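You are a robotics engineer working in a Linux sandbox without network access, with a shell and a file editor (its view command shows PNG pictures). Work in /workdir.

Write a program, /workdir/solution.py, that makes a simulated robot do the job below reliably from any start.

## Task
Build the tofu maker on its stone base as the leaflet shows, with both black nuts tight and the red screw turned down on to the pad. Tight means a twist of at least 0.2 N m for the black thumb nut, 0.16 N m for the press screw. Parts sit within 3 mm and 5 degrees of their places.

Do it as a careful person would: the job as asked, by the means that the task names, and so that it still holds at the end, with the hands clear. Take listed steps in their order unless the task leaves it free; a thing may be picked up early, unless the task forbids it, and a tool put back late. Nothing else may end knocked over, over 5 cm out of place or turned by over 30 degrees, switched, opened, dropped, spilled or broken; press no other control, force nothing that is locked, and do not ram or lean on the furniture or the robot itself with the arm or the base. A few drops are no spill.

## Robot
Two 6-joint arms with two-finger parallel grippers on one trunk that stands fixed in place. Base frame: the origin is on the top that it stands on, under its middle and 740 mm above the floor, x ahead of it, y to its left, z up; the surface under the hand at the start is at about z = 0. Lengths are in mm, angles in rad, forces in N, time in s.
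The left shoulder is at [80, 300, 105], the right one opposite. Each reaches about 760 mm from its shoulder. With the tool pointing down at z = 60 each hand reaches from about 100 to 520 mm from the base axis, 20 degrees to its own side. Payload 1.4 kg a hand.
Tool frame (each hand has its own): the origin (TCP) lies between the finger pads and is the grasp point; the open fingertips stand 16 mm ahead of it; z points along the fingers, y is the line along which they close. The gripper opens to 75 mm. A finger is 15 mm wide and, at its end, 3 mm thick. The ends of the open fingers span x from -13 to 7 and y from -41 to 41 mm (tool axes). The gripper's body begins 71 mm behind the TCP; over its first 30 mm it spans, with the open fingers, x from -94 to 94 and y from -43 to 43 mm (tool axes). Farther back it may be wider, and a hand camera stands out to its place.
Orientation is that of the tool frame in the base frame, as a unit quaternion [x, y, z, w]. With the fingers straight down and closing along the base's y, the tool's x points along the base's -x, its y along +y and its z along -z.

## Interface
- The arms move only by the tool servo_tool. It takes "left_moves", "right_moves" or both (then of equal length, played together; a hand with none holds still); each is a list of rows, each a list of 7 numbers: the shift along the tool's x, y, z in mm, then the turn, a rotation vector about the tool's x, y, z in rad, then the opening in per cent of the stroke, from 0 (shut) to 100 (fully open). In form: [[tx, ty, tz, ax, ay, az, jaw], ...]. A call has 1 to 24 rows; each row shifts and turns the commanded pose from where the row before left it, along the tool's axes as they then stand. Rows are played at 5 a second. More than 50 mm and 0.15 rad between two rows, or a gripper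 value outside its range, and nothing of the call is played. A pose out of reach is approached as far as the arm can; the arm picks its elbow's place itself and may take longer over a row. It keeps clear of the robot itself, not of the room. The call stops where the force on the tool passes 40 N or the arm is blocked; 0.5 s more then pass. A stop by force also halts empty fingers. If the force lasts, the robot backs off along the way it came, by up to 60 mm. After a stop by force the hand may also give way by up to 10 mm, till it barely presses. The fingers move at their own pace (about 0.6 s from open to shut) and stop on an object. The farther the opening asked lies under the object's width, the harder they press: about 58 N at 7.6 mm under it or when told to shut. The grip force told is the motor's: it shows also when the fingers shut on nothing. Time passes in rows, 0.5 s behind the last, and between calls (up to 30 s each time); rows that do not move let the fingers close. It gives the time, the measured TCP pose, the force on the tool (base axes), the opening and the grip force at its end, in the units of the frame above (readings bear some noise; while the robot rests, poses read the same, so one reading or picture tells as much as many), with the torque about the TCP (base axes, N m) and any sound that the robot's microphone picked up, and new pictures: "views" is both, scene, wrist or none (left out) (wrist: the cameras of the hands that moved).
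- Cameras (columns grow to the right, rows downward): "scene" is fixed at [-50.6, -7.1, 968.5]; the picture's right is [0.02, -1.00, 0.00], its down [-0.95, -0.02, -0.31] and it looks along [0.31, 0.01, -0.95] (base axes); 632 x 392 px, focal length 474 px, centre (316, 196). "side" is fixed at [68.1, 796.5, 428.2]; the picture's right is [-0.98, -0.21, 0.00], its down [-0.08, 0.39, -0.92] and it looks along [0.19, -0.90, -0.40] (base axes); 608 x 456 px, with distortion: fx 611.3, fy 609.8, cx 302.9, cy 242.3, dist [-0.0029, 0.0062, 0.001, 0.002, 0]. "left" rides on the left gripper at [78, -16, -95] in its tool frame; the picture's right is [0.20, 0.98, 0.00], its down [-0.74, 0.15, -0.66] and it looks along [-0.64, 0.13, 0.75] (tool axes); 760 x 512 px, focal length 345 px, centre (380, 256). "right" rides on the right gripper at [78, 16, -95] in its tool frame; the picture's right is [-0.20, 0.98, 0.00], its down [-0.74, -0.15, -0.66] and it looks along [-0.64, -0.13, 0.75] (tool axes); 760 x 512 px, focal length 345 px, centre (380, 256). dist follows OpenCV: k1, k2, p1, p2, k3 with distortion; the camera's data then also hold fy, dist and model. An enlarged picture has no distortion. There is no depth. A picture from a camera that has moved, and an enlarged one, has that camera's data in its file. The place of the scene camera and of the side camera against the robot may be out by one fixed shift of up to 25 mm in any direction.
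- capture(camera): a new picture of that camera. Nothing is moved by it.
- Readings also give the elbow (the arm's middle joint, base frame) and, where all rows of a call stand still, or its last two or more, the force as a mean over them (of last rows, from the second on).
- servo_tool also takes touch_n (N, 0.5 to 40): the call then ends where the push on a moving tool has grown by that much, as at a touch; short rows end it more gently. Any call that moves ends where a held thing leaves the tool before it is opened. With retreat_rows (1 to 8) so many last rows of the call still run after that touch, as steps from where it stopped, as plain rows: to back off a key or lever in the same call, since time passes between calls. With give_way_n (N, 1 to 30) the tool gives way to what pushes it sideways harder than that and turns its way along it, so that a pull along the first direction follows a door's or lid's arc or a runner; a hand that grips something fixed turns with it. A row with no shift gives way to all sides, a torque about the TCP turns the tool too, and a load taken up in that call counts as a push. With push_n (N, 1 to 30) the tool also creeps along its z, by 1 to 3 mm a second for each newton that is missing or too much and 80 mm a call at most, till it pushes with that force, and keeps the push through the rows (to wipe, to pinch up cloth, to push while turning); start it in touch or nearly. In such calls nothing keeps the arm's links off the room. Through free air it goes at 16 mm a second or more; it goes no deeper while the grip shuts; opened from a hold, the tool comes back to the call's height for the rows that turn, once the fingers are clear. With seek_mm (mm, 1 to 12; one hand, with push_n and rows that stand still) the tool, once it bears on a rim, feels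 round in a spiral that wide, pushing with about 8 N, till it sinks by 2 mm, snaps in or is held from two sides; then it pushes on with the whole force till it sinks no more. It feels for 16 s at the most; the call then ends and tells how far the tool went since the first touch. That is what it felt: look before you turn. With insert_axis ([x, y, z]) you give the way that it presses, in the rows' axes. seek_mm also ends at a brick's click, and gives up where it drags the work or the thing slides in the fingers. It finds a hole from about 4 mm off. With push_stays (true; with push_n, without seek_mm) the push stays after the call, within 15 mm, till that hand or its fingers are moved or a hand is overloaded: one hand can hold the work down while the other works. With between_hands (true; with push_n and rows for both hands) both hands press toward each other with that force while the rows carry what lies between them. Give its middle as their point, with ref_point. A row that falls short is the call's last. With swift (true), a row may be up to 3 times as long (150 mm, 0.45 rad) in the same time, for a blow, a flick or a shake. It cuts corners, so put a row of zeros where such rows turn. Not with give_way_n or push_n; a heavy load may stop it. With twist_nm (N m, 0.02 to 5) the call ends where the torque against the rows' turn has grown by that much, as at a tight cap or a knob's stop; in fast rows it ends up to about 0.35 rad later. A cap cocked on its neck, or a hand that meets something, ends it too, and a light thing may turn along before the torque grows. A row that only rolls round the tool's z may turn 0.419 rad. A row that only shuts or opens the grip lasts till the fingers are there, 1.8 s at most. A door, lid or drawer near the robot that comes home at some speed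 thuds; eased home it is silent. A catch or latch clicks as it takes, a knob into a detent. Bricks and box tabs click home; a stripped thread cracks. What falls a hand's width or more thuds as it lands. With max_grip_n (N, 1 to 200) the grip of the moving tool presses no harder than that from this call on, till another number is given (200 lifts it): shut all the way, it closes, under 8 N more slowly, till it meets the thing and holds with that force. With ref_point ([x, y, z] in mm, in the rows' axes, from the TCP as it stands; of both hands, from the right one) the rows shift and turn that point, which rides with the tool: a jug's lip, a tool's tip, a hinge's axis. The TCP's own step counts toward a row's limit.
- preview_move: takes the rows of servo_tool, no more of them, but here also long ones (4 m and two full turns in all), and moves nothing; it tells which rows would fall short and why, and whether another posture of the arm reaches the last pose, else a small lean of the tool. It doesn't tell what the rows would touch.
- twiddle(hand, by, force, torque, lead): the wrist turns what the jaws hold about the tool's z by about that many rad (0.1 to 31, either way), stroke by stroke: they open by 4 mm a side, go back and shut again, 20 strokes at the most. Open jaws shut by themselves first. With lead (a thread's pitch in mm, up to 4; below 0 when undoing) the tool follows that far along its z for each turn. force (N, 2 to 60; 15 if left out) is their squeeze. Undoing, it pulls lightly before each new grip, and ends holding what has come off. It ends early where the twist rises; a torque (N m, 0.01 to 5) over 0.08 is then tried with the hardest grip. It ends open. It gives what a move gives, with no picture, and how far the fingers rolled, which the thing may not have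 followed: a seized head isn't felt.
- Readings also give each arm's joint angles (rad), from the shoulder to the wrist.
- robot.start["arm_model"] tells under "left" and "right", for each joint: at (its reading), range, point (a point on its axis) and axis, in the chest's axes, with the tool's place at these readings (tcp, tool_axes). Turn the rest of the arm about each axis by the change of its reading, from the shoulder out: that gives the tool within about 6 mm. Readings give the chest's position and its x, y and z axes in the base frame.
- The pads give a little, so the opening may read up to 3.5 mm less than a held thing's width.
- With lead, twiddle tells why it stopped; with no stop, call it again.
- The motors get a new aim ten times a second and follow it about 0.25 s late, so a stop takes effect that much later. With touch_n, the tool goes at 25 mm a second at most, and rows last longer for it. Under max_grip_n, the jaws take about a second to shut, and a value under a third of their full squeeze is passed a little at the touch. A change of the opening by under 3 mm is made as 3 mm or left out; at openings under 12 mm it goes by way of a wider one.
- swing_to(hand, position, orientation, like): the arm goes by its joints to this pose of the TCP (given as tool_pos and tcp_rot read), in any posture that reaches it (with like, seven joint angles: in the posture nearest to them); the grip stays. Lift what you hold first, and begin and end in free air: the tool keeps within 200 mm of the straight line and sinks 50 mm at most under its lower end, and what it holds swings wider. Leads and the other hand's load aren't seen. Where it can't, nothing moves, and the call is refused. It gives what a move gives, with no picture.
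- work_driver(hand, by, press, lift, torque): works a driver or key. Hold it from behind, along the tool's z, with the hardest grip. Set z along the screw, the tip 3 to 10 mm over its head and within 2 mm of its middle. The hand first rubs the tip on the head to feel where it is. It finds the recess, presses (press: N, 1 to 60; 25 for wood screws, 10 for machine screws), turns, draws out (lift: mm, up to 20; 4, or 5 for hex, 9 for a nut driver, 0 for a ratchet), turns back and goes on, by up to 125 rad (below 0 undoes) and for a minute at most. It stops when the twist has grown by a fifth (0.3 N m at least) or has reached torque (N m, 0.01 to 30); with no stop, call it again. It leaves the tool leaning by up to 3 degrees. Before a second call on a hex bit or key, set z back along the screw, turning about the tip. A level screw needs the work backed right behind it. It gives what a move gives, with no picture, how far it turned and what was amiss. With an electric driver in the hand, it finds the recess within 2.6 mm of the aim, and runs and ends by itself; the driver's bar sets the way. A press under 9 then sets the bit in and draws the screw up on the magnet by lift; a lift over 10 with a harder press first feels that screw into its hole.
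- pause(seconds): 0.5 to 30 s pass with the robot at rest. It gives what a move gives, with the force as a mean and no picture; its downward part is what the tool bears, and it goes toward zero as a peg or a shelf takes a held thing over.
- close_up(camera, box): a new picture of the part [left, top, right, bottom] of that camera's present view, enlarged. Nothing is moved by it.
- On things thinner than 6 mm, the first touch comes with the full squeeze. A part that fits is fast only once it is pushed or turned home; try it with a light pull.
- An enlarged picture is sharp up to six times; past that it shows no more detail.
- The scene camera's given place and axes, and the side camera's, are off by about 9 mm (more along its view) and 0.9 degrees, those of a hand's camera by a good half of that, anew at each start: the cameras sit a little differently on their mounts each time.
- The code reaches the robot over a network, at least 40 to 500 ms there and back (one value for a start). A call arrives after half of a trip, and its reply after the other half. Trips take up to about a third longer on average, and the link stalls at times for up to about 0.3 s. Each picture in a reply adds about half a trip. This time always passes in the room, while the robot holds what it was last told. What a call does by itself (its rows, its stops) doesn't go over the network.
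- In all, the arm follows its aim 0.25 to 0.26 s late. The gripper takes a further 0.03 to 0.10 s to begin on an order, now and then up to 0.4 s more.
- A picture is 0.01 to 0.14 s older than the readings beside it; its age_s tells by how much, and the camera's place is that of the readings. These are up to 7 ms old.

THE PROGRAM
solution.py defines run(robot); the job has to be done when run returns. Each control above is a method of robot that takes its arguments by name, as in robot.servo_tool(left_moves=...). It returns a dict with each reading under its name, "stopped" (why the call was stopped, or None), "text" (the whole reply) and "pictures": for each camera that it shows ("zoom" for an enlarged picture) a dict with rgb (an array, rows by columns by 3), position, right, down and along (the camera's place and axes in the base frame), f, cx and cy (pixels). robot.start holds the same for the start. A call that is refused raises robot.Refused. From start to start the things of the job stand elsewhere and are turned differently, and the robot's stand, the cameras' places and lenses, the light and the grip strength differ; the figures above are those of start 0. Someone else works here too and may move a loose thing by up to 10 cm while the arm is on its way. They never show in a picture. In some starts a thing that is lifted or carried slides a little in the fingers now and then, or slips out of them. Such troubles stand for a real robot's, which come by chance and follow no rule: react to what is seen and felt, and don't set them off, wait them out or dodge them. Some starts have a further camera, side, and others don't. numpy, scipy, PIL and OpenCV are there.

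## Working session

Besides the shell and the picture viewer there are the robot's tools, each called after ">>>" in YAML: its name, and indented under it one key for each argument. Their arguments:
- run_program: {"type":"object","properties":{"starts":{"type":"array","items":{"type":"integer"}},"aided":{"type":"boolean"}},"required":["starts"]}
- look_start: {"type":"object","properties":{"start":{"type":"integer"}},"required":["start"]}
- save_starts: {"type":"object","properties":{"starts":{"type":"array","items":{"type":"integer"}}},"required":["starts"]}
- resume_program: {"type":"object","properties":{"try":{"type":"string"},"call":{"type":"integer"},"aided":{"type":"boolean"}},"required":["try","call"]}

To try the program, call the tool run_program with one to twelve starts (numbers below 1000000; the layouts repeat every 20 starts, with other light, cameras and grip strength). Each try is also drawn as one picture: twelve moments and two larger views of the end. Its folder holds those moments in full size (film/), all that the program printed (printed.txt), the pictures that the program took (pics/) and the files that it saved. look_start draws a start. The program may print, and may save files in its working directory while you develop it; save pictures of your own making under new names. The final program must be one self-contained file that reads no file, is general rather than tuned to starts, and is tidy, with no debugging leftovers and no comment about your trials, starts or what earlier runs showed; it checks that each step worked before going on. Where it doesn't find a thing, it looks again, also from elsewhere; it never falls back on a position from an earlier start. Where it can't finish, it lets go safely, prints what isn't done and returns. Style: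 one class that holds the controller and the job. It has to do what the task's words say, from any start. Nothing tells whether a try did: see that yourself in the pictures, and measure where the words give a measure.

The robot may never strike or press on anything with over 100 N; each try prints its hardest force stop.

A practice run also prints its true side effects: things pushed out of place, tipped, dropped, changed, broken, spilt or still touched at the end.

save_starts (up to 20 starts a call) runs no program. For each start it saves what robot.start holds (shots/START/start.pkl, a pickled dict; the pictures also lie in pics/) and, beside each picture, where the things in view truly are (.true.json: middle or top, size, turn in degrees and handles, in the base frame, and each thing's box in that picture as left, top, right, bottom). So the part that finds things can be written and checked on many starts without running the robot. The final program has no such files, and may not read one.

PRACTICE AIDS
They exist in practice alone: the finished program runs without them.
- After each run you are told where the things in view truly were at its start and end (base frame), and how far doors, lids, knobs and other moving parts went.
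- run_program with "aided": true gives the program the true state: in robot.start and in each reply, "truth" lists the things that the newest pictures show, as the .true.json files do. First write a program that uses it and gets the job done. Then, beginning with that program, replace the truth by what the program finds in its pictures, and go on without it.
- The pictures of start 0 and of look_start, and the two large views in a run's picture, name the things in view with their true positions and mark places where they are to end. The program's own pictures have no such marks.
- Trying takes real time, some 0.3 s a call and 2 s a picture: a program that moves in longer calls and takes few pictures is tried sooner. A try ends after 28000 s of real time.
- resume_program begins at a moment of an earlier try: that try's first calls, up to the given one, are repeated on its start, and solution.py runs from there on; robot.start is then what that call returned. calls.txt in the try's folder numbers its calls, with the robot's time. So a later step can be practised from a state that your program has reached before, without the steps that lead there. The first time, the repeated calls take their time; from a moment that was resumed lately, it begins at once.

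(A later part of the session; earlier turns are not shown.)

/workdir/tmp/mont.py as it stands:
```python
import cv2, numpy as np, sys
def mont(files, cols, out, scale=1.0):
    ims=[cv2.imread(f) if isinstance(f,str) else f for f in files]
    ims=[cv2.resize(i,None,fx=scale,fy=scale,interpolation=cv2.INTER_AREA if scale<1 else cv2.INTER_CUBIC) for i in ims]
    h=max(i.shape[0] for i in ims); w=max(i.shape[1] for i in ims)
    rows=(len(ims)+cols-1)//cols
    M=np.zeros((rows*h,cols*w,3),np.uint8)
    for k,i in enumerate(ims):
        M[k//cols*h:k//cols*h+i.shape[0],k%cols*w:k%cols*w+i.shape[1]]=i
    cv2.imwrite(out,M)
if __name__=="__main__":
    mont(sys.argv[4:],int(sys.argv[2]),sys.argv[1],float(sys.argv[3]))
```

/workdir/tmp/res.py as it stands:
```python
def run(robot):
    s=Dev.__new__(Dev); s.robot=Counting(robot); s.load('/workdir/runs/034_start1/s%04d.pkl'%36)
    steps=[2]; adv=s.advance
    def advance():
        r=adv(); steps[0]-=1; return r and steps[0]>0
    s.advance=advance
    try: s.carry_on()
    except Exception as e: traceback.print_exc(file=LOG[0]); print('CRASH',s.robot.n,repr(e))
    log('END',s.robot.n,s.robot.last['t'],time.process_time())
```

```bash
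cd /workdir && cat src/i_handle.py src/k_job.py
```

```text
    # ------------------------------------------------------------ choosing holds

    def cost_at(self, arm, tool, opening, thing, rises, bound=np.inf, slant=0.0):
        """How cramped the hand and its joints are at heights above a pose; infinite where that passes a bound. A pose
        that has been tried in this step costs more, and is not tried a third time."""
        path = [None]
        for rise in rises:
            path.append(angles_for(arm, backed(tool, rise, slant), path[-1], 2.5 * DEG))
            if path[-1] is None:
                return np.inf
        tries = sum(np.linalg.norm(gap(tool, tried) * (1, 1, 1, 60, 60, 60)) < 18 for tried in arm.tried)
        cost = 15 * DEG / min(joint_room(arm, angles) for angles in path[1:]) + (6 * tries if tries < 2 else np.inf)
        for angles in path[1:]:
            room = self.clearance(arm, angles, opening, thing, None, 14.0) if cost < bound else 0
            if room < 1.5:
                return np.inf
            cost += 12 / room - 12 / 14
        return cost

    def ways_to_hold(self, arm, thing, place, grips, final=False):
        """For each grip that will do with a thing at a place: the least cost, and the turn and opening for it."""
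        spec, ways = HOLDS[thing.kind], {}
        rises = np.linspace(spec.free_at + 1, spec.entry + 8, 4) if final else (1, 12, 25, 50)
        for gape in [spec.gape - 2] if final else [18, 9]:
            opening = min(STROKE, spec.width + gape)
            for k in [k for k in grips if k not in ways]:
                least, (awkward, grip) = np.inf, spec.grips[k]
                for spin in spec.spins:
                    tool = place @ spin @ grip
                    level = abs(tool[2, 1]) < 10 * DEG and awkwardness(shifted(tool, Z), opening) < np.inf
                    cost = self.cost_at(arm, tool, opening, thing, rises, least) if level else np.inf
                    if cost < least:
                        least = cost
                        ways[k] = SimpleNamespace(cost=cost + awkward / 2 + 3 * (gape == 9), spin=spin, opening=opening)
        return ways

    @staticmethod
    def best_hold(thing, takes, puts):
        """The best grip among those that do both for taking and for putting, or None."""
        spec = HOLDS[thing.kind]
        holds = [SimpleNamespace(cost=takes[k].cost + puts[k].cost, grip=spec.grips[k][1], width=spec.width, slant=0.0,
                                 take=takes[k].spin, put=puts[k].spin, opening=takes[k].opening)
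                 for k in takes if k in puts]
        return min(holds, key=lambda hold: hold.cost, default=None)

    def free_spots(self, thing, spots):
        """Those of some poses on the table that are free, each with a cost; the roomiest and nearest first."""
        free = []
        for spot in spots:
            room, (x, y) = 40.0, spot[:2, 3]
            for body in self.things + self.holders + self.fences + [MAST]:
                if body is not thing and room > 12:
                    room = distance_between(body.shape, body.local, thing.shape, spot, room)
            if room > 12:
                free.append((np.hypot(x - 60, abs(y) + 300) / 100 + max(200 - x, 0) / 30 + 20 / room, spot))
        return sorted(free, key=lambda entry: entry[0])

    def random_spots(self, thing, rest):
        """Free poses on the table, drawn at random, in which a thing lies as it does at rest."""
        places = self.draws.uniform((185, -210, 0, 0), (440, 230, 0, 2 * np.pi), (700, 4))
        return self.free_spots(thing, [flat_pose(*place) @ rest for place in places])[:200]

    def plan_ferry(self, taker, thing, puts):
        """The arm, hold and spot that best bring an upright thing to where a hand can take it on, or None."""
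        every, plans = range(len(HOLDS[thing.kind].grips)), []
        bringers = [(arm, self.ways_to_hold(arm, thing, thing.local, every)) for arm in self.arms]
        bringers = [(arm, takes) for arm, takes in bringers if takes]
        if not bringers or thing.kind == "screw":
            return None
        yaws = np.arange(0, 180, 30) * DEG if len(HOLDS[thing.kind].spins) == 2 else [0.0]
        spots = [flat_pose(x, y, 0, yaw) for x in range(150, 421, 20) for y in range(-160, 141, 20) for yaw in yaws]
        for cost, spot in self.free_spots(thing, spots)[:200]:
            taking = self.best_hold(thing, self.ways_to_hold(taker, thing, spot, puts), puts)
            for arm, takes in bringers if taking else []:
                hold = self.best_hold(thing, takes, self.ways_to_hold(arm, thing, spot, takes))
                if hold:
                    total = cost + taking.cost + hold.cost
                    plans.append(SimpleNamespace(cost=total, arm=arm, hold=hold, spot=spot @ hold.put))
            if len(plans) >= 12:
                break
        return min(plans, key=lambda plan: plan.cost, default=None)

    def plan_turn(self, taker, thing, puts):
        """The first of the fewest moves that bring a thing, however it lies, to where a hand can take it; or None."""
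        kind, pinches, spins = thing.kind, pinches_of(thing.kind), np.array(HOLDS[thing.kind].spins)
        rests = rests_of(kind)
        spots = [self.random_spots(thing, rest) for rest in rests]
        at_rest = np.array([awkwardness(rest @ pinches.grips, pinches.widths) for rest in rests])

        @cache
        def ahead(moves):
            """For each rest and pinch, how awkward it is at best to go on from there in so many more moves."""
            if moves:
                return at_rest + (at_rest + pinches.unsure + ahead(moves - 1).min(0)).min(1, keepdims=True)
            return np.where(np.arange(len(rests))[:, None] == 0, at_rest, np.inf)

        def cost_of(arm, k, place, bound):
            opening = pinches.widths[k] + PINCH_GAPE
            return self.cost_at(arm, place @ pinches.grips[k], opening, thing, (4, 15, 35, 55), bound, PINCH_SLANT)

        @cache
        def goes_on(rest, n, moves):
            spot = spots[rest][n][1]
            if moves:
                return any(takes(spot, moves - 1, 30, 7))
            return any(way.cost < 15 for way in self.ways_to_hold(taker, thing, spot, puts).values())

        @cache
        def put(a, k, moves):
            """A spot where an arm can leave the thing from a pinch, so many moves from the end; its cost first."""
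            costs = ((cost + cost_of(self.arms[a], k, spot, 9), rest, n)
                     for rest in np.flatnonzero(ahead(moves)[:, k] < np.inf)
                     for n, (cost, spot) in enumerate(spots[rest]))
            fitting = sorted(itertools.islice((entry for entry in costs if entry[0] < np.inf), 8))
            return next(((cost, spots[rest][n][1]) for cost, rest, n in fitting if goes_on(rest, n, moves)), None)

        def takes(place, moves, tries, bound):
            costs = awkwardness(place @ spins[:, None] @ pinches.grips, pinches.widths)
            costs += pinches.unsure + ahead(moves).min(0)
            order = np.argsort(costs * self.draws.uniform(1, 1.5, costs.shape), axis=None)[:np.isfinite(costs).sum()]
            options = ((s, k) for s, k in zip(*np.unravel_index(order, costs.shape)) if slides_on(kind, k))
            for (s, k), (a, arm) in itertools.product(itertools.islice(options, tries), enumerate(self.arms)):
                cost = costs[s, k] + cost_of(arm, k, place @ spins[s], bound)
                if cost < np.inf and put(a, k, moves):
                    width = pinches.widths[k]
                    hold = SimpleNamespace(grip=pinches.grips[k], take=spins[s], width=width,
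                                           opening=width + PINCH_GAPE, slant=PINCH_SLANT)
                    yield SimpleNamespace(cost=cost + put(a, k, moves)[0], arm=arm, hold=hold, spot=put(a, k, moves)[1])

        for moves in range(3):
            plans = list(itertools.islice(takes(thing.local, moves, 600, np.inf), 6))
            if plans:
                log("turn plan", moves, [round(float(plan.cost), 1) for plan in plans])
                return min(plans, key=lambda plan: plan.cost)
        return None

    # ------------------------------------------------------------ picking and placing

    def steer(self, arm, wanted, within, tries=3):
        """Looks and corrects till the tool is near the pose that wanted() gives: within (level mm, upright mm, deg).
        Gives how many times that it is still off."""
        for attempt in range(tries + 1):
            miss = gap(arm.tool.local, wanted())
            off = (np.array([np.hypot(*miss[:2]), abs(miss[2]), np.linalg.norm(miss[3:]) / DEG]) / within).max()
            if off < 1 or attempt == tries:
                return off
            self.glide(arm, wanted(), 12, look=True)

    def pick(self, arm, thing, hold):
        """Takes a thing and lifts it."""
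        def over(rise):
            return backed(thing.local @ hold.take @ hold.grip, rise, hold.slant)

        sure = SEEN if thing.checked else FOUND - 0.06
        arm.tried.append(over(0))
        self.travel(arm, over(50), hold.opening)
        self.confirm(thing, sure)
        self.steer(arm, partial(over, 25), (3, 4, 2))
        self.confirm(thing, sure)
        if self.steer(arm, partial(over, -1 if hold.slant else 0), (2, 2, 1.5), 5) > 2.3:
            thing.fall = 0
            raise Trouble("the fingers do not get down round the " + thing.kind)
        self.set_jaw(arm, 0, rest=2, max_grip_n=200)
        if not -4.5 < arm.opening - hold.width < 5:
            self.set_jaw(arm, hold.opening, rest=2)
            thing.fall = 0
            raise Trouble("the fingers do not close on the " + thing.kind)
        thing.hold, thing.seats, thing.returning = hold, [thing.local @ hold.take], False
        thing.checked, thing.levels = False, [0.0, SLAB_TOP, thing.local[2, 3]]
        slide = between(np.eye(4), inverse(arm.tool.local) @ thing.seats[0] @ hold.grip) * (1, 0, 1, 0, 1, 0)
        in_hand = nudged(np.eye(4), slide) @ inverse(hold.grip)
        self.relocate(thing, in_hand, ON_TABLE, arm.tool)
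        thing.slack, thing.usual = carried(spread(1.2, 0.5, 1.2, 1, 2, 1), in_hand), 0.75
        arm.held = thing
        self.lift(arm, 35, look=True)

    def tool_for(self, arm, goal, rise=0.0):
        """The tool's pose that brings what it holds to a goal, or that far above it."""
        return shifted(goal @ inverse(arm.held.local), Z * rise)

    def offset_from(self, arm, goal):
        return world(arm.held)[:3, 3] - goal[:3, 3]

    def relax(self, arm):
        """Takes the strain off the arm where it stands."""
        self.play(arm, [slack_aim(arm, arm.angles)], rest=1)

    def let_go(self, arm, gape, fall):
        """Opens the fingers and rises; what was held may sink by so much. Gives the thing."""
        self.relax(arm)
        thing = self.release(arm, fall)
        self.set_jaw(arm, min(STROKE, arm.opening + gape), rest=2)
        if thing.hold.slant:
            self.glide(arm, arm.tool.local @ pose(-Z * thing.hold.slant), 8)
        self.lift(arm, 30)
        return thing

    def sink(self, arm, goal, end):
        """Lowers what is held in short steps till it is that high over its goal or rests on something."""
        heights = [np.inf, np.inf, self.offset_from(arm, goal)[2]]
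        while end + 0.5 < heights[-1] < heights[-3] - 2.5:
            self.glide(arm, self.tool_for(arm, goal, max(heights[-1] - 4.5, end - 3)), 3, free=False)
            heights.append(self.offset_from(arm, goal)[2])

    def bear(self, arm, goal, shifts, load):
        """Aims what is held at level shifts from its goal, bearing down on whatever holds it up with a load (N)."""
        centre = self.tool_for(arm, goal, self.offset_from(arm, goal)[2])
        path = path_through(arm, [shifted(centre, np.r_[shift, 0]) for shift in shifts], arm.angles)
        if path is None:
            raise Trouble("a pose is out of the %s arm's reach" % arm.hand)
        self.play(arm, aims_for(arm, path[1:] + strain(arm, world(arm.held)[:3, 3], -Z * load)))

    def work_in(self, arm, goal, home, widest):
        """Slides what is held round widening circles about its goal; tells whether it sank on the way."""
        aim, level = np.split(self.offset_from(arm, goal()), [2])
        centre, radius, spots, angle = np.zeros(2), 4.0, [], np.arctan2(-aim[1], -aim[0]) - np.pi / 4
        while radius <= widest:
            angles = angle + np.arange(7) * np.pi / 12
            arc = centre + radius * np.c_[np.cos(angles), np.sin(angles)]
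            arc += np.maximum(1 - np.arange(7) / 4, 0)[:, None] * (aim - arc[0])
            self.bear(arm, goal(), arc[1:], 3.0)
            aim, angle, offset = arc[-1], angles[-1], self.offset_from(arm, goal())
            log("   stir", radius, centre, aim, d6(gap(goal(), world(arm.held))), arm.force)
            spots.append(offset[:2])
            if offset[2] < max(home, level - 5):
                return True
            if len(spots) == 4:
                centre, radius, spots = np.clip(centre - 1.3 * np.mean(spots, axis=0), -7, 7), radius + 1.5, []
                self.look(arm)
        return False

    def lower(self, arm, goal, entry, end, home):
        """Lowers what is held from above the height entry to the height end over the place that goal() gives. It is in
        once it is under the height home."""
        arm.held.seats.append(goal())
        if arm.held.kind not in THREADS:
            arm.held.levels.append(goal()[2, 3])
        self.travel(arm, self.tool_for(arm, goal(), entry + 14))
        if SLAB_TOP - 5 < goal()[2, 3] < SLAB_TOP + 5:
            self.confirm(self.named("base")[0], 0.3)
        widest, height, dodge = HOLDS[arm.held.kind].stir if entry > FREE_ENTRY else 4, entry, np.zeros(6)
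        for _ in range(40 // widest if entry > FREE_ENTRY else 2):
            self.steer(arm, lambda: self.tool_for(arm, nudged(goal(), dodge), height + 4), (1.2, 2.5, 1))
            for _ in range(8):
                self.sink(arm, nudged(goal(), dodge), end)
                self.look(arm)
                log("   sunk", d6(gap(goal(), world(arm.held))), arm.force)
                if self.offset_from(arm, goal())[2] < home:
                    return
                if not self.work_in(arm, goal, home, widest):
                    break
            height = self.offset_from(arm, goal())[2] + 2
            dodge = self.draws.uniform(-1, 1, 6) * (1.5, 0.5, 0, 0, 2 * DEG, 0.3 * DEG)
            self.glide(arm, self.tool_for(arm, goal(), height + 8), 8, look=True)
            if any(thing.placed for thing in self.doubtful()):
                break
        raise Trouble("the %s does not go in" % arm.held.kind)

    def stand_down(self, arm, place, entry=FREE_ENTRY):
        """Sets what is held at a place where it stands free."""
        self.lower(arm, lambda: place, entry, 0, 4)
        thing = self.let_go(arm, min(14, arm.held.hold.opening - arm.held.hold.width), 1)
        if self.inspect(thing) is None:
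            raise Trouble("the %s is not where it was set down" % thing.kind)

    def spare_spot(self, arm):
        """A free pose on the table at which a hand can leave what it holds, or None."""
        thing = arm.held
        rests = np.array([rest @ spin for rest in rests_of(thing.kind) for spin in HOLDS[thing.kind].spins])
        costs = awkwardness(rests @ inverse(thing.local), thing.hold.width)
        spots = self.random_spots(thing, rests[costs.argmin()]) if costs.min() < np.inf else []
        return next((spot for _, spot in spots
                     if self.cost_at(arm, self.tool_for(arm, spot), thing.hold.opening, thing, (2, 25, 50)) < 9), None)

    def put_back(self, arm):
        """Sets what is held down where it was taken; on a free spot if that was on other parts or has failed."""
        thing, origin = arm.held, arm.held.seats[0]
        foot = apply(origin, thing.shape.skin)[:, 2].min()
        spot = self.spare_spot(arm) if thing.returning or foot > 16 else None
        thing.returning = True
        if spot is None:
            self.stand_down(arm, origin, HOLDS[thing.kind].entry if foot > 3 else FREE_ENTRY)
        else:
            self.stand_down(arm, spot)

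    def plan_fetch(self, thing, goal):
        """The next move toward setting a thing at a goal, by the left hand if it can; the last move has no spot."""
        for arm in self.arms:
            place = self.facing(arm, goal, 0, 0) if thing.kind in THREADS else goal
            puts = self.ways_to_hold(arm, thing, place, range(len(HOLDS[thing.kind].grips)), final=True)
            hold = self.best_hold(thing, self.ways_to_hold(arm, thing, thing.local, puts), puts)
            if hold:
                return SimpleNamespace(arm=arm, hold=hold, spot=None)
            move = puts and (self.plan_ferry(arm, thing, puts) or self.plan_turn(arm, thing, puts))
            if move:
                return move
        thing.fall, self.left.tried, self.right.tried = 0, [], []
        raise Trouble("no hand can get at the " + thing.kind)

    def fetch(self, thing, goal):
        """Takes a thing with a hand that can set it at a goal, by way of spots on the table if need be."""
        for _ in range(5):
            move = self.plan_fetch(thing, goal)
            log("MOVE", thing.kind, move.arm.hand, move.hold.width, move.hold.slant, move.hold.grip[:3, 3], None if move.spot is None else (move.spot[:3, 3], move.spot[:3, 2]))
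            self.pick(move.arm, thing, move.hold)
            if move.spot is None:
                return move.arm
            move.arm.tried.append(move.spot @ move.hold.grip)
            self.stand_down(move.arm, move.spot)
        raise Trouble("the %s does not come to lie within reach" % thing.kind)

    @staticmethod
    def sits(actual, kind, place, within=2.6):
        """Tells whether a pose of a part is at a place, by so many mm and a few degrees."""
        misses = [gap(place @ spin, actual) for spin in HOLDS[kind].spins[:2]]
        if len(HOLDS[kind].spins) > 2:
            misses = [np.r_[misses[0][:3], cross(Z, actual[:3, 2])]]
        return any(max(np.hypot(*miss[:2]), abs(miss[2])) < within and np.linalg.norm(miss[3:]) < 4 * DEG
                   for miss in misses)

    def set_in(self, thing, place):
        """Fetches a part, sets it at the place that place() gives, and checks that it sits there."""
        if self.sits(thing.local, thing.kind, place()):
            return
        arm = self.fetch(thing, place())
        spec, put = HOLDS[thing.kind], thing.hold.put
        self.lower(arm, lambda: place() @ put, spec.entry, spec.free_at, spec.home)
        for _ in range(2):
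            offset = self.offset_from(arm, place())
            if np.hypot(*offset[:2]) > 1.2:
                self.glide(arm, self.tool_for(arm, place() @ put, offset[2]), 3, free=False)
        view = self.inspect(self.let_go(arm, spec.gape, max(self.offset_from(arm, place())[2], 0) + 1))
        log("SET", thing.kind, d6(gap(place() @ put, thing.local)))
        if view is None or not self.sits(thing.local, thing.kind, place()):
            raise Trouble("the %s does not sit in its place" % thing.kind)
        self.tie(thing, place() @ put, spread(0.7, 0.7, 0.2, 0.3, 0.15, 0.5))
        self.observe([view], 3)

    # ------------------------------------------------------------ the job

    def on_base(self, x, y, z, yaw=0.0):
        return self.named("base")[0].local @ flat_pose(x, y, z, yaw)

    def over_base(self, thing, point=(0, 0, 0)):
        """Where a point of a thing lies in the base's frame."""
        return apply(inverse(self.on_base(0, 0, 0)) @ world(thing), point)

    def plate_place(self):
        return self.on_base(0, 0, SLAB_TOP)

    def long_wall_place(self, side):
        """Midway between plate and rail, and in line with the other long wall."""
        others = [self.over_base(wall)[0] for wall in self.named("long wall", True)]
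        plate = self.over_base(self.named("plate")[0])
        along, across = np.clip([sum(others[:1]), plate[1]], -1, 1)
        return self.on_base(along, side * LONG_WALL_Y + across / 2, SLAB_TOP)

    def short_wall_place(self, end):
        """Across the notches of both long walls."""
        notches = [max((self.over_base(wall, (way * SHORT_WALL_X, 0, 45)) for way in (1, -1)), key=lambda p: end * p[0])
                   for wall in self.named("long wall")]
        middle, across = np.mean(notches, axis=0), notches[0] - notches[1]
        return self.on_base(*middle[:2], SLAB_TOP, np.arctan2(across[1], across[0]))

    def board_place(self):
        """As near to the base's middle as the walls allow."""
        middle = np.array([np.mean([self.over_base(wall, Z * 55)[axis] for wall in self.named(kind)])
                           for axis, kind in enumerate(("short wall", "long wall"))])
        return self.on_base(*(middle - np.clip(middle, -0.7, 0.7)), SLAB_TOP + WALL_HEIGHT - 12)

    def pad_place(self):
        return self.on_base(*self.over_base(self.named("board")[0], Z * 32)[:2], SLAB_TOP + WALL_HEIGHT + 20)

    def beam_place(self):
        return self.on_base(0, 0, SHOULDER)

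    def nut_place(self, end):
        return self.on_base(end * POST_X, 0, SHOULDER + 20)

    def screw_place(self):
        return self.on_base(*self.over_base(self.named("beam")[0], Z * 20)[:2], SLAB_TOP + WALL_HEIGHT + 36)

    def steps(self):
        """The leaflet's steps in their order: a kind of part, and what gives its place."""
        return [("plate", self.plate_place),
                ("long wall", partial(self.long_wall_place, 1)), ("long wall", partial(self.long_wall_place, -1)),
                ("short wall", partial(self.short_wall_place, 1)), ("short wall", partial(self.short_wall_place, -1)),
                ("board", self.board_place), ("pad", self.pad_place), ("beam", self.beam_place),
                ("nut", partial(self.nut_place, 1)), ("nut", partial(self.nut_place, -1)), ("screw", self.screw_place)]

    def next_step(self):
        for kind, place in self.steps():
            if not any(np.linalg.norm(thing.local[:3, 3] - place()[:3, 3]) < 15 for thing in self.named(kind, True)):
                return kind, place
        return None

    def install(self, kind, place):
        """Sets in a part of a kind: one that has been handled if there is one, or else the nearest."""
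        thing = min(self.named(kind, False),
                    key=lambda thing: (thing.hold is None, np.linalg.norm(thing.local[:3, 3] - place()[:3, 3])))
        (self.screw_on if kind in THREADS else self.set_in)(thing, place)
        thing.placed, self.left.tried, self.right.tried = True, [], []

    def advance(self):
        """Does the first step that is not done; tells whether there was one."""
        self.take_stock()
        step = self.next_step()
        if step:
            self.install(*step)
        return bool(step)

    def persist(self, action, tries=8):
        """Does an action, beginning it anew after each mishap."""
        for _ in range(tries - 1):
            try:
                return action()
            except self.mishaps as trouble:
                log("TROUBLE", self.robot.n, trouble)
                print("%s; trying again" % trouble)
        return action()

    def withdraw(self):
        """Sets down whatever is held and takes the hands clear."""
        for arm in self.arms:
            if arm.held:
                self.put_back(arm)
            self.park(arm)

    def build(self):
        try:
            for arm in self.arms:
                self.calibrate(arm)
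            self.persist(self.survey, 3)
            if all(self.persist(self.advance) for _ in range(2 * len(KIT))):
                raise Trouble("parts keep coming out of their places")
            print("The tofu maker is built.")
        except self.mishaps as trouble:
            undone = self.missing() + [thing.kind for thing in self.things if not thing.placed]
            print("Not done (%s): %s." % (trouble, ", ".join(kind for kind in undone if kind != "base")))
        with suppress(*self.mishaps):
            self.persist(self.withdraw, 4)
```

```bash
cd /workdir && ls runs/045_start312/pics | grep png | tail -40 | tr '\n' ' '; cat tmp/lg.sh res.sh build.sh; cat tmp/full.py
```

```text
296_left.png 297_left.png 298_left.png 299_left.png 301_left.png 305_left.png 306_left.png 321_left.png 329_left.png 331_left.png 332_left.png 333_left.png 335_left.png 338_left.png 339_left.png 345_left.png 350_left.png 353_left.png 354_left.png 355_left.png 357_left.png 361_zoom.png 362_zoom.png 363_zoom.png 364_zoom.png 366_left.png 367_left.png 370_right.png 374_left.png 375_left.png 376_left.png 377_left.png 378_left.png 379_left.png 380_left.png 382_left.png 383_left.png 384_left.png 385_left.png 386_left.png #!/bin/bash
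# lg.sh run from to [pattern to drop]
python3 - "$@" <<'PY'
import sys,re
run,a,b=sys.argv[1],int(sys.argv[2]),int(sys.argv[3]); drop=sys.argv[4] if len(sys.argv)>4 else 'hunt|guess|seen|stir|level'
n=0
for l in open(f'/workdir/runs/{run}/log.txt'):
    m=re.match(r'\s*#(\d+)',l)
    if m: n=int(m[1])
    if a<=n<=b and not re.search(drop,l): print(re.sub(r'\s+',' ',l.replace('array','')).strip()[:210])
PY
#!/bin/bash
# res.sh <run> <call> : dev build that resumes from a dump
cd /workdir
cat > tmp/res.py <<EOT
def run(robot):
    s=Dev.__new__(Dev); s.robot=Counting(robot); s.load('/workdir/runs/$1/s%04d.pkl'%$2)
    steps=[${3:-99}]; adv=s.advance
    def advance():
        r=adv(); steps[0]-=1; return r and steps[0]>0
    s.advance=advance
    try: s.carry_on()
    except Exception as e: traceback.print_exc(file=LOG[0]); print('CRASH',s.robot.n,repr(e))
    log('END',s.robot.n,s.robot.last['t'],time.process_time())
EOT
./build.sh tmp/res.py
#!/bin/bash
# build.sh final | build.sh <dev file>
cd /workdir
if [ "$1" = final ]; then cat src/*.py | grep -v '^ *log(' > solution.py; else cat $(ls src/*.py | grep -v z_run) tmp/devjob.py "$1" > solution.py; fi
python3 -m py_compile solution.py && wc -l solution.py
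def run(robot):
    s=Dev(robot)
    try: s.build()
    except Exception as e: traceback.print_exc(file=LOG[0]); print('CRASH',s.robot.n,repr(e))
    log('END',s.robot.n,s.robot.last['t'],time.process_time())
```

```bash
cd /workdir && cat > tmp/m1.py <<'E'
import sys,cv2,numpy as np
run=sys.argv[1]; names=sys.argv[2:]
ims=[]
for n in names:
    im=cv2.imread(f'runs/{run}/pics/{n}.png'); im=cv2.resize(im,(570,384)); cv2.putText(im,n,(5,20),0,0.7,(0,255,255),2); ims.append(im)
while len(ims)%3: ims.append(np.zeros_like(ims[0]))
cv2.imwrite('tmp/m.jpg',np.vstack([np.hstack(ims[i:i+3]) for i in range(0,len(ims),3)]),[1,88])
E
python3 tmp/m1.py 045_start312 345_left 350_left 353_left 354_left 355_left 357_left 366_left 367_left 370_right 374_left 375_left 376_left; grep -n "def pinches_of" -B75 -A75 src/*.py | cut -d- -f3- | head -230
```

```text
# ---------------------------------------------------------------- the controller and the job

EVERY_WAY = range(0, 360, 15)


def holding(width, height, entry, spins=(0, 180), leans=(0, 10, 20, 35), shifts=(0,), veers=(0,),
            free_at=0, home=4, gape=14, stir=10):
    """How a part is held and set in: its width, the TCP's height in it, how high over its place it first meets
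    something, the turns that it looks the same after, the hand's leans, shifts and turns on it, how high over its place
    it is let go, under what height nothing can hold it up any more, how far the fingers open to let it go, and how
    widely it may be slid about on what holds it up."""
    grips = [(0.05 * abs(lean - leans[0]) + 0.02 * abs(shift - shifts[0]) + 0.5 * veer,
              flat_pose(0, 0, 0, veer * DEG) @ hand_pose((shift, 0, height), 0, lean * DEG))
             for veer in veers for lean in leans for shift in shifts]
    return SimpleNamespace(width=width, entry=entry, grips=grips, free_at=free_at, home=home, gape=gape, stir=stir,
                           spins=[flat_pose(0, 0, 0, spin * DEG) for spin in spins])


HOLDS = {"plate": holding(60, 20, 9, leans=(0, -10, -18, 10, 30), shifts=(0, -12, -22)),
         "long wall": holding(12, 53, 12, leans=(0, 10, 20, 35, -10, -20), shifts=(0, 20, -20), home=3),
         "short wall": holding(12, 58, 60, leans=(15, 22, 30), shifts=(0, -10), free_at=4, home=7.5, gape=6, stir=4),
         "board": holding(22, 32, 12, home=5),
         "pad": holding(28, 20, 8, EVERY_WAY, (0, 10, 20, 35, -10, -18)),
         "beam": holding(30, 20, 34, leans=(15, 22, 30, 37), shifts=(0, -30, 30, -60)),
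         "nut": holding(25.5, 22, 14, EVERY_WAY, (30, 22, 40), (-5,), free_at=7, home=11),
         "screw": holding(39, 66, 34, range(0, 360, 60), (35, 28, 21, 43, 51), (-3,), (0, 30), free_at=9.5, home=14)}

# How a part that has fallen may be pinched: the width, the axis that the fingers close along, and the points between
# their tips. Then the sides (of SIDES) that it may be set down on, first the one from which it is set in.
PINCHES = {"plate": [(60, Y, [(x, 0, 6) for x in (0, 14, 28, 42, 53)]), (12, Z, [(0, 20, 6), (0, -20, 6), (44, 0, 6)])],
           "long wall": [(12, Y, [(x, 0, z) for x in (0, 35, 76) for z in (10, 50)]),
                         (60, Z, [(0, 0, 30), (38, 0, 30), (77, 0, 30)]), (17.5, X, [(76.25, 0, 44), (76.25, 0, 51)])],
           "short wall": [(12, Y, [(x, 0, z) for x in (0, 52) for z in (10, 50)]),
                          (60, Z, [(0, 0, 30), (52, 0, 30)]), (61, X, [(0, 0, 12), (0, 0, 21)]),
                          (16.5, X, [(51.75, 0, 12), (51.75, 0, 21)])],
           "board": [(22, Y, [(0, 0, 24), (35, 0, 24), (64, 0, 22)]), (59, Y, [(0, 0, 6), (40, 0, 6)]),
                     (32, Z, [(35, 0, 16)]), (20, Z, [(64, 0, 22)])],
           "pad": [(28, Y, [(0, 0, 8), (0, 0, 11)]), (16, Z, [(0, 0, 8)])],
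           "beam": [(30, Y, [(0, 0, 10), (40, 0, 10), (80, 0, 10)]), (20, Z, [(20, 0, 10), (70, 0, 10)])],
           "nut": [(25.5, Y, [(0, 0, 10.5)]), (16, Z, [(0, 0, 8)])],
           "screw": [(43.7, X, [(0, 0, 61)]), (39, Y, [(0, 0, 61)]), (9.4, X, [(0, 0, 38)])]}
RESTS = {"plate": [0], "long wall": [0, 1, 2, 5], "short wall": [0, 1, 2, 3, 5], "board": [0], "pad": [0, 3],
         "beam": [0], "nut": [0, 3], "screw": [1]}
PINCH_GAPE, PINCH_SLANT, FREE_ENTRY = 9.0, 35.0, 3.0


def hand_parts(tool, opening):
    """The fingers and the palm, as (shape, pose) pairs."""
    return [(FINGERS[side], tool @ pose(Y * side * opening / 2)) for side in (1, -1)] + [(PALM, tool)]


def rests_of(kind):
    """The poses in which a part may be left on the table."""
    return [pose(-Z * (SHAPES[kind].skin @ SIDES[k][2]).min(), SIDES[k]) for k in RESTS[kind]]


@cache
src/g_core.py:60:def pinches_of(kind):
    """The tool's poses in a part's frame that pinch it from any side, with their widths and how unsure they are."""
    shape, found = SHAPES[kind], []
    for width, axis, points in PINCHES[kind]:
        across = np.c_[np.roll(axis, -1), axis, np.roll(axis, 1)]
        for point, angle, flip, depth in itertools.product(points, range(0, 360, 4), (0, np.pi), (-3, 0, 3, 7, 12)):
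            grip = pose(point, across @ turn(Y * angle * DEG) @ turn(Z * flip)) @ pose(Z * (depth - 16))
            unsure = 12 / (depth + 5) + np.linalg.norm(point - shape.ball[0]) / 30 + 20 / width
            found.append((grip, width, unsure))
    return SimpleNamespace(**dict(zip(("grips", "widths", "unsure"), map(np.array, zip(*found)))))


@cache
def slides_on(kind, k):
    """Tells whether the open fingers get to one of a part's pinches without touching it."""
    grip, opening = pinches_of(kind).grips[k], pinches_of(kind).widths[k] + PINCH_GAPE
    return all(distance_between(SHAPES[kind], np.eye(4), shape, place, 3) > 1.5
               for back in (0, 15, PINCH_SLANT) for shape, place in hand_parts(grip @ pose(-Z * back), opening))


def awkwardness(tools, widths):
    """How far from upright and how near to the table the hand is at many poses; infinite where that will not do."""
    up, height = tools[..., 2, :3], tools[..., 2, 3]
    tips = height + 16 * up[..., 2] - 7 * np.abs(up[..., 0]) - (widths / 2 + 7) * np.abs(up[..., 1])
    body = height + (up @ HAND_CORNERS.T).min(-1)
    cost = 3 * (1 + up[..., 2]) + 10 * np.abs(up[..., 1]) + 2 / np.maximum(tips, 1) + 30 / np.maximum(body, 1)
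    return np.where((tips > 1) & (body > 6) & (np.abs(up[..., 1]) < 0.5) & (up[..., 2] < -0.3), cost, np.inf)


# A thread's pitch, the squeeze (N) that runs it down, and the twist (N m) that it is tightened to.
THREADS = {"nut": SimpleNamespace(pitch=1.25, squeeze=25, tight=0.35),
           "screw": SimpleNamespace(pitch=3.0, squeeze=12, tight=0.32)}

KIT = ["base", "beam", "board", "plate"] + 2 * ["long wall"] + 2 * ["short wall"] + ["screw", "pad"] + 2 * ["nut"]

# Where parts are looked for, where the base is, and the spots that the hands look at when one is not found.
WORKSPACE, SURROUNDINGS = ((60, -380), (560, 430)), ((60, -500), (800, 550))
LOOKOUTS = [(300, 320), (340, 140), (190, 140), (200, -40), (400, -60), (300, -250), (450, 130), (190, -180)]
PARKS = {hand: hand_pose((290, side * 370, 225), side * 10 * DEG, 22 * DEG)
         for hand, side in (("left", 1), ("right", -1))}
MAST = new_frame(np.eye(4), None, hull_shape(box_corners((-55, -55, 0), (55, 55, 100)),
                                             box_corners((-80, -30, 0), (30, 30, 400))))

# The share of a thing's edges that a picture must show: to go on believing in it, and to take it as found.
SEEN, FOUND = 0.42, 0.56

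# How unsure a level thing's pose is when just fitted, and how far a thing may creep from one picture to the next.
LEVEL = spread(3, 3, 0.2, 0.3, 0.3, 2)
ON_TABLE = spread(0.15, 0.15, 0.02, 0.02, 0.02, 0.08)
IN_HAND = spread(0.4, 0.1, 0.4, 0.15, 0.6, 0.15)


class Trouble(Exception):
    """A step cannot be finished."""


class TofuBuilder:
    def __init__(self, robot):
        self.robot = robot
        self.mishaps = (Trouble, robot.Refused)
        self.cov = np.zeros((0, 0))
        self.draws = np.random.default_rng(0)
        self.things = []
        self.lost = []
        self.holders = []
        self.fences = []
        self.first_scene, self.first_known = None, []
        self.arms = [new_arm(robot.start, hand) for hand in ("left", "right")]
        self.left, self.right = self.arms
        for arm in self.arms:
            self.enrol(arm, np.diag(ERROR_SIGMA ** 2))
        self.scene = new_frame(camera_pose(robot.start["pictures"]["scene"]))
        self.scene_size = robot.start["pictures"]["scene"]["rgb"].shape[:2]
        self.enrol(self.scene, spread(11, 11, 15, 0.7, 0.7, 0.7))
        self.note(robot.start)
```

View /workdir/tmp/m.jpg

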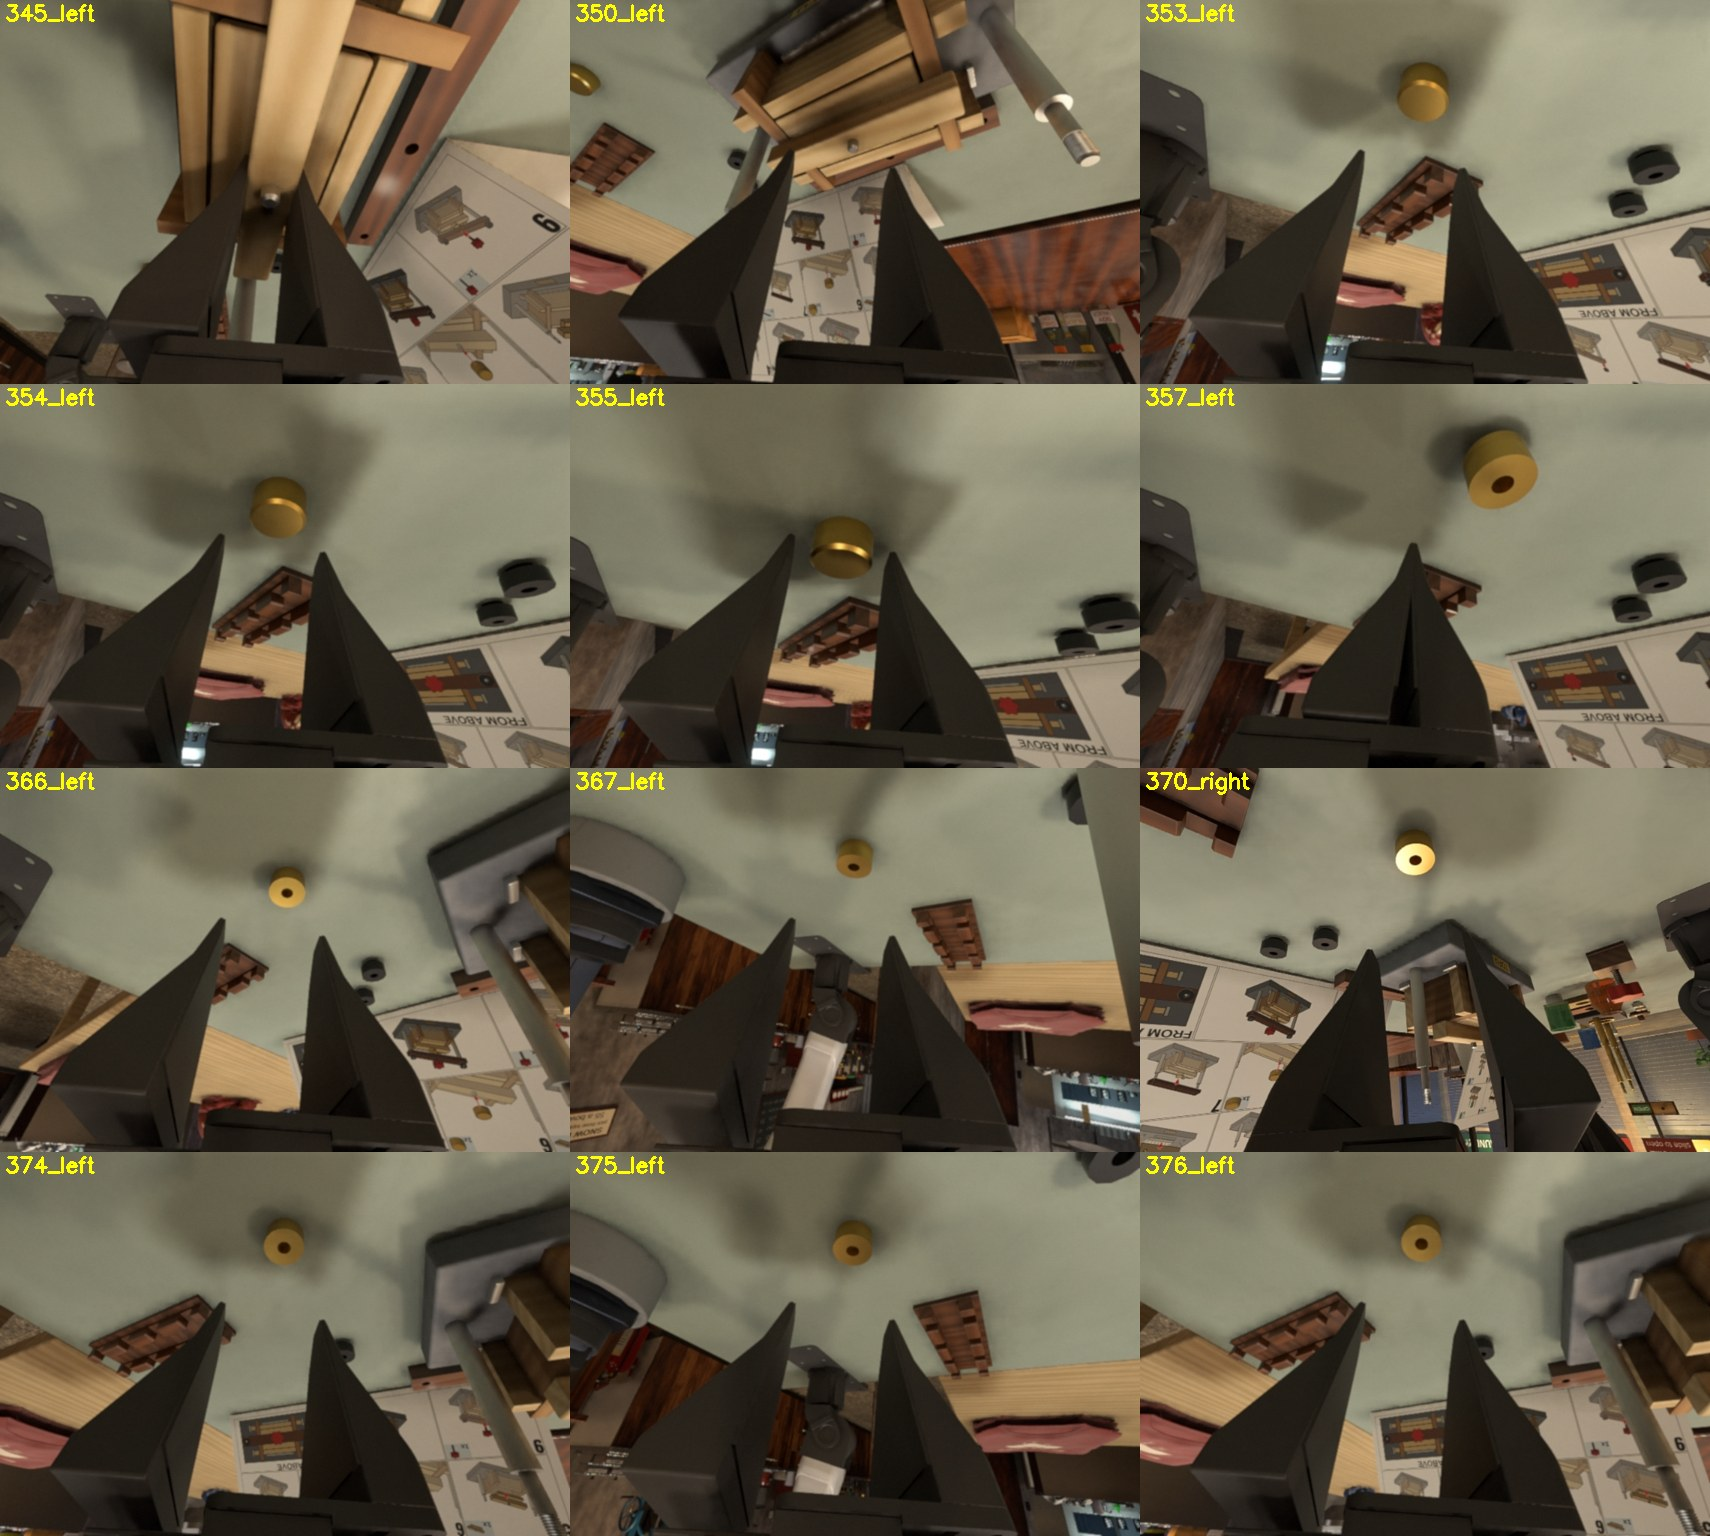

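```bash
cd /workdir && cat tmp/t5.py; cat tmp/t13.py; cat tmp/dev.py | head -80; ls runs/043_start12 | head -40; grep -n "SIDES =" -A4 src/*.py; grep -n "def hand_pose" -A8 src/*.py
```

```text
from dev import *
SAVE[0]=False; LOG[0]=open('/dev/null','w')
rng=np.random.default_rng(int(sys.argv[1]))
STATES={'plate':'138/s0011','long wall':'138/s0033','short wall':'138/s0163','board':'138/s0264','pad':'138/s0291','beam':'120/','nut':'120/','screw':'120/'}
def state(kind):
    run=rng.choice([120,121,123,124,125,132,133,135])
    for f in sorted(glob.glob(f'/workdir/runs/032_start{run}/s*.pkl')):
        s=load_state(0,f[14:]); st=s.next_step()
        if st and st[0]==kind: s.mark_surroundings(); return s,st[1]
for spec in sys.argv[2:]:
    kind,side,n=spec.split(':'); kind=kind.replace('_',' ')
    for _ in range(int(n)):
        s,place=state(kind); thing=s.named(kind,False)[0]; R=SIDES[int(side)]
        rest=pose(-Z*(thing.shape.skin@R[2]).min(),R)
        while True:
            T=flat_pose(rng.uniform(150,430),rng.uniform(-300,350),0,rng.uniform(0,6.3))@rest
            if s.free_spots(thing,[T]): break
        thing.local=T; t0=time.time(); out=[]
        try:
            for _ in range(5):
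                m=s.plan_fetch(thing,place())
                if m.spot is None: out.append(f'final {m.arm.hand[0]} {m.hold.cost:.0f}'); break
                a=thing.local@m.hold.take@m.hold.grip; b=m.spot@m.hold.grip
                lean=lambda t:int(np.degrees(np.arctan2(-t[2,0],-t[2,2])))
                out.append(f'{m.arm.hand[0]} w{m.hold.width:.0f} {lean(a)}>{lean(b)} tip{apply(a,Z*16)[2]:.0f}/{apply(b,Z*16)[2]:.0f} @{m.spot[0,3]:.0f},{m.spot[1,3]:.0f} c{m.cost:.0f}'); thing.local=m.spot
        except Trouble as e: out.append('FAIL')
        print(kind,side,T[:2,3].round().astype(int),int(yaw_of(T@inverse(rest))/DEG),' | '.join(out),'%.0fs'%(time.time()-t0),flush=True)
from dev import *
SAVE[0]=False; LOG[0]=open('/dev/null','w')
for k in map(int,sys.argv[1:]):
    s=Dev(FakeRobot(load_start(k))); s.from_truth()
    if s.missing(): print(k,'missing',s.missing()); continue
    s.first_known=s.known(); s.mark_surroundings(); out=[]
    for kind,place in s.steps():
        thing=min(s.named(kind,False),key=lambda t:np.linalg.norm(t.local[:3,3]-place()[:3,3])); r=''
        try:
            for _ in range(5):
                m=s.plan_fetch(thing,place())
                if m.spot is None: r+=f'{m.arm.hand[0]}{m.hold.cost:.0f}'; break
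                r+=f'{m.arm.hand[0]}{"T" if m.hold.slant else "F"}{m.cost:.0f}>'; thing.local=m.spot
        except Trouble: r+='FAIL'
        out.append(f'{SHORT[kind]}:{r}'); thing.local=place(); thing.placed=True
    print(k,' '.join(out),flush=True)
import pickle,sys,glob,json,time,os
_src=''.join(open(_f).read() for _f in sorted(glob.glob('/workdir/src/*.py'))+['/workdir/tmp/devjob.py'] if 'z_run' not in _f)
open('/workdir/tmp/all.py','w').write(_src); exec(compile(_src,'/workdir/tmp/all.py','exec'))
from mont import mont
def load_start(k):
    s=pickle.load(open(f'/workdir/shots/{k}/start.pkl','rb'))
    tr={}
    for f in sorted(glob.glob(f'/workdir/shots/{k}/pics/*.true.json')):
        for t in json.load(open(f))['things']: tr[(t['name'],*t['centre'])]=t
    s['truth']=list(tr.values()); return s
class FakeRobot:
    Refused=Exception
    def __init__(s,st): s.start=st
def load_state(k,f):
    s=Dev(FakeRobot(load_start(k))); s.load('/workdir/runs/'+f); return s
class Refused(Exception): pass
class Diverged(BaseException): pass
def read_rec(run):
    out=[]; f=open(f'/workdir/runs/{run}/rec.pkl','rb'); files={}
    for p in sorted(glob.glob(f'/workdir/runs/{run}/pics/*.png'),key=lambda p:int(os.path.basename(p).split('_')[0])): files.setdefault(os.path.basename(p)[:-4].split('_')[1],[]).append(p)
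    while True:
        try: e=pickle.load(f)
        except EOFError: return out
        if isinstance(e[2],dict):
            for c,p in e[2]['pictures'].items(): p['file']=files[c].pop(0)
        out.append(e)
def with_rgb(r): return dict(r,pictures={c:dict(p,rgb=cv2.imread(p['file'])[...,::-1].copy()) for c,p in r['pictures'].items()})
class Replay:
    """Gives the recorded replies whatever is asked; raises Diverged when the calls differ by more than tol."""
    Refused=Refused
    def __init__(s,run,at=0,until=10**9,tol=5.0): s.rec=read_rec(run); s.start=with_rgb(s.rec[0][2]); s.i=at; s.until=until; s.tol=tol
    def __getattr__(s,k):
        def g(**kw):
            s.i+=1
            if s.i>=len(s.rec) or s.i>s.until: raise Diverged('end')
            m,a,r=s.rec[s.i]
            if m!=k or set(a)!=set(kw): raise Diverged(f'call {s.i}: {m} {list(a)} vs {k} {list(kw)}')
            for key in a:
                if key.endswith('moves') and np.abs(np.sum(a[key],0)-np.sum(kw[key],0))[:3].max()>s.tol: raise Diverged(f'call {s.i} rows differ')
            if isinstance(r,str): raise Refused(r)
            return with_rgb(r)
        return g
def replay(run,state=None,until=10**9,tol=5.0,out=sys.stdout):
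    SAVE[0]=False; LOG[0]=out
    s=Dev(Replay(run,state or 0,until,tol))
    try:
        if state: s.load(f'/workdir/runs/{run}/s{state:04d}.pkl'); s.carry_on()
        else: s.build()
    except Diverged as e: print('DIVERGED',e)
    return s
calls.txt
film
film.png
first.pkl
h0119.jpg
h0119.pkl
h0206.jpg
h0206.pkl
h0377.pkl
h0384.pkl
h0391.pkl
h0397.pkl
h0403.pkl
h0410.jpg
h0410.pkl
log.txt
o0008.jpg
o0009.jpg
o0011.jpg
o0014.jpg
o0015.jpg
o0016.jpg
o0017.jpg
o0019.jpg
o0022.jpg
o0023.jpg
o0024.jpg
o0025.jpg
o0030.jpg
o0035.jpg
o0038.jpg
o0039.jpg
o0040.jpg
o0042.jpg
o0045.jpg
o0046.jpg
o0047.jpg
o0051.jpg
o0058.jpg
o0060.jpg
src/f_find.py:148:SIDES = [turn(axis * angle * DEG) for axis, angle in ((X, 0), (X, 90), (X, -90), (Y, 90), (Y, -90), (X, 180))]
src/f_find.py-149-
src/f_find.py-150-# Each part's colour on all of its faces, in the light or in the shade.
src/f_find.py-151-SHADED_WOOD = ((0.12, 0.35), (-0.45, -0.14), (-1.4, 0.4))
src/f_find.py-152-COATS = {"base": ((0.02, 0.12), (0.03, 0.12), (-0.7, 0.0)), "beam": ((0.24, 0.46), (-0.24, -0.04), (-1.7, -0.2)),
src/e_arm.py:67:def hand_pose(place, heading, lean=0.0):
src/e_arm.py-68-    """Fingers down, the hand camera looking toward the heading, the fingers leaning that way (both in rad)."""
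src/e_arm.py-69-    return pose(place, turn(Z * heading) @ turn(-Y * lean) @ np.diag([-1.0, 1, -1]))
src/e_arm.py-70-
src/e_arm.py-71-
src/e_arm.py-72-def read_pose(reply, hand):
src/e_arm.py-73-    return pose(reply[hand + "_tool_pos"], Rotation.from_quat(reply[hand + "_tcp_rot"]).as_matrix())
src/e_arm.py-74-
src/e_arm.py-75-
```

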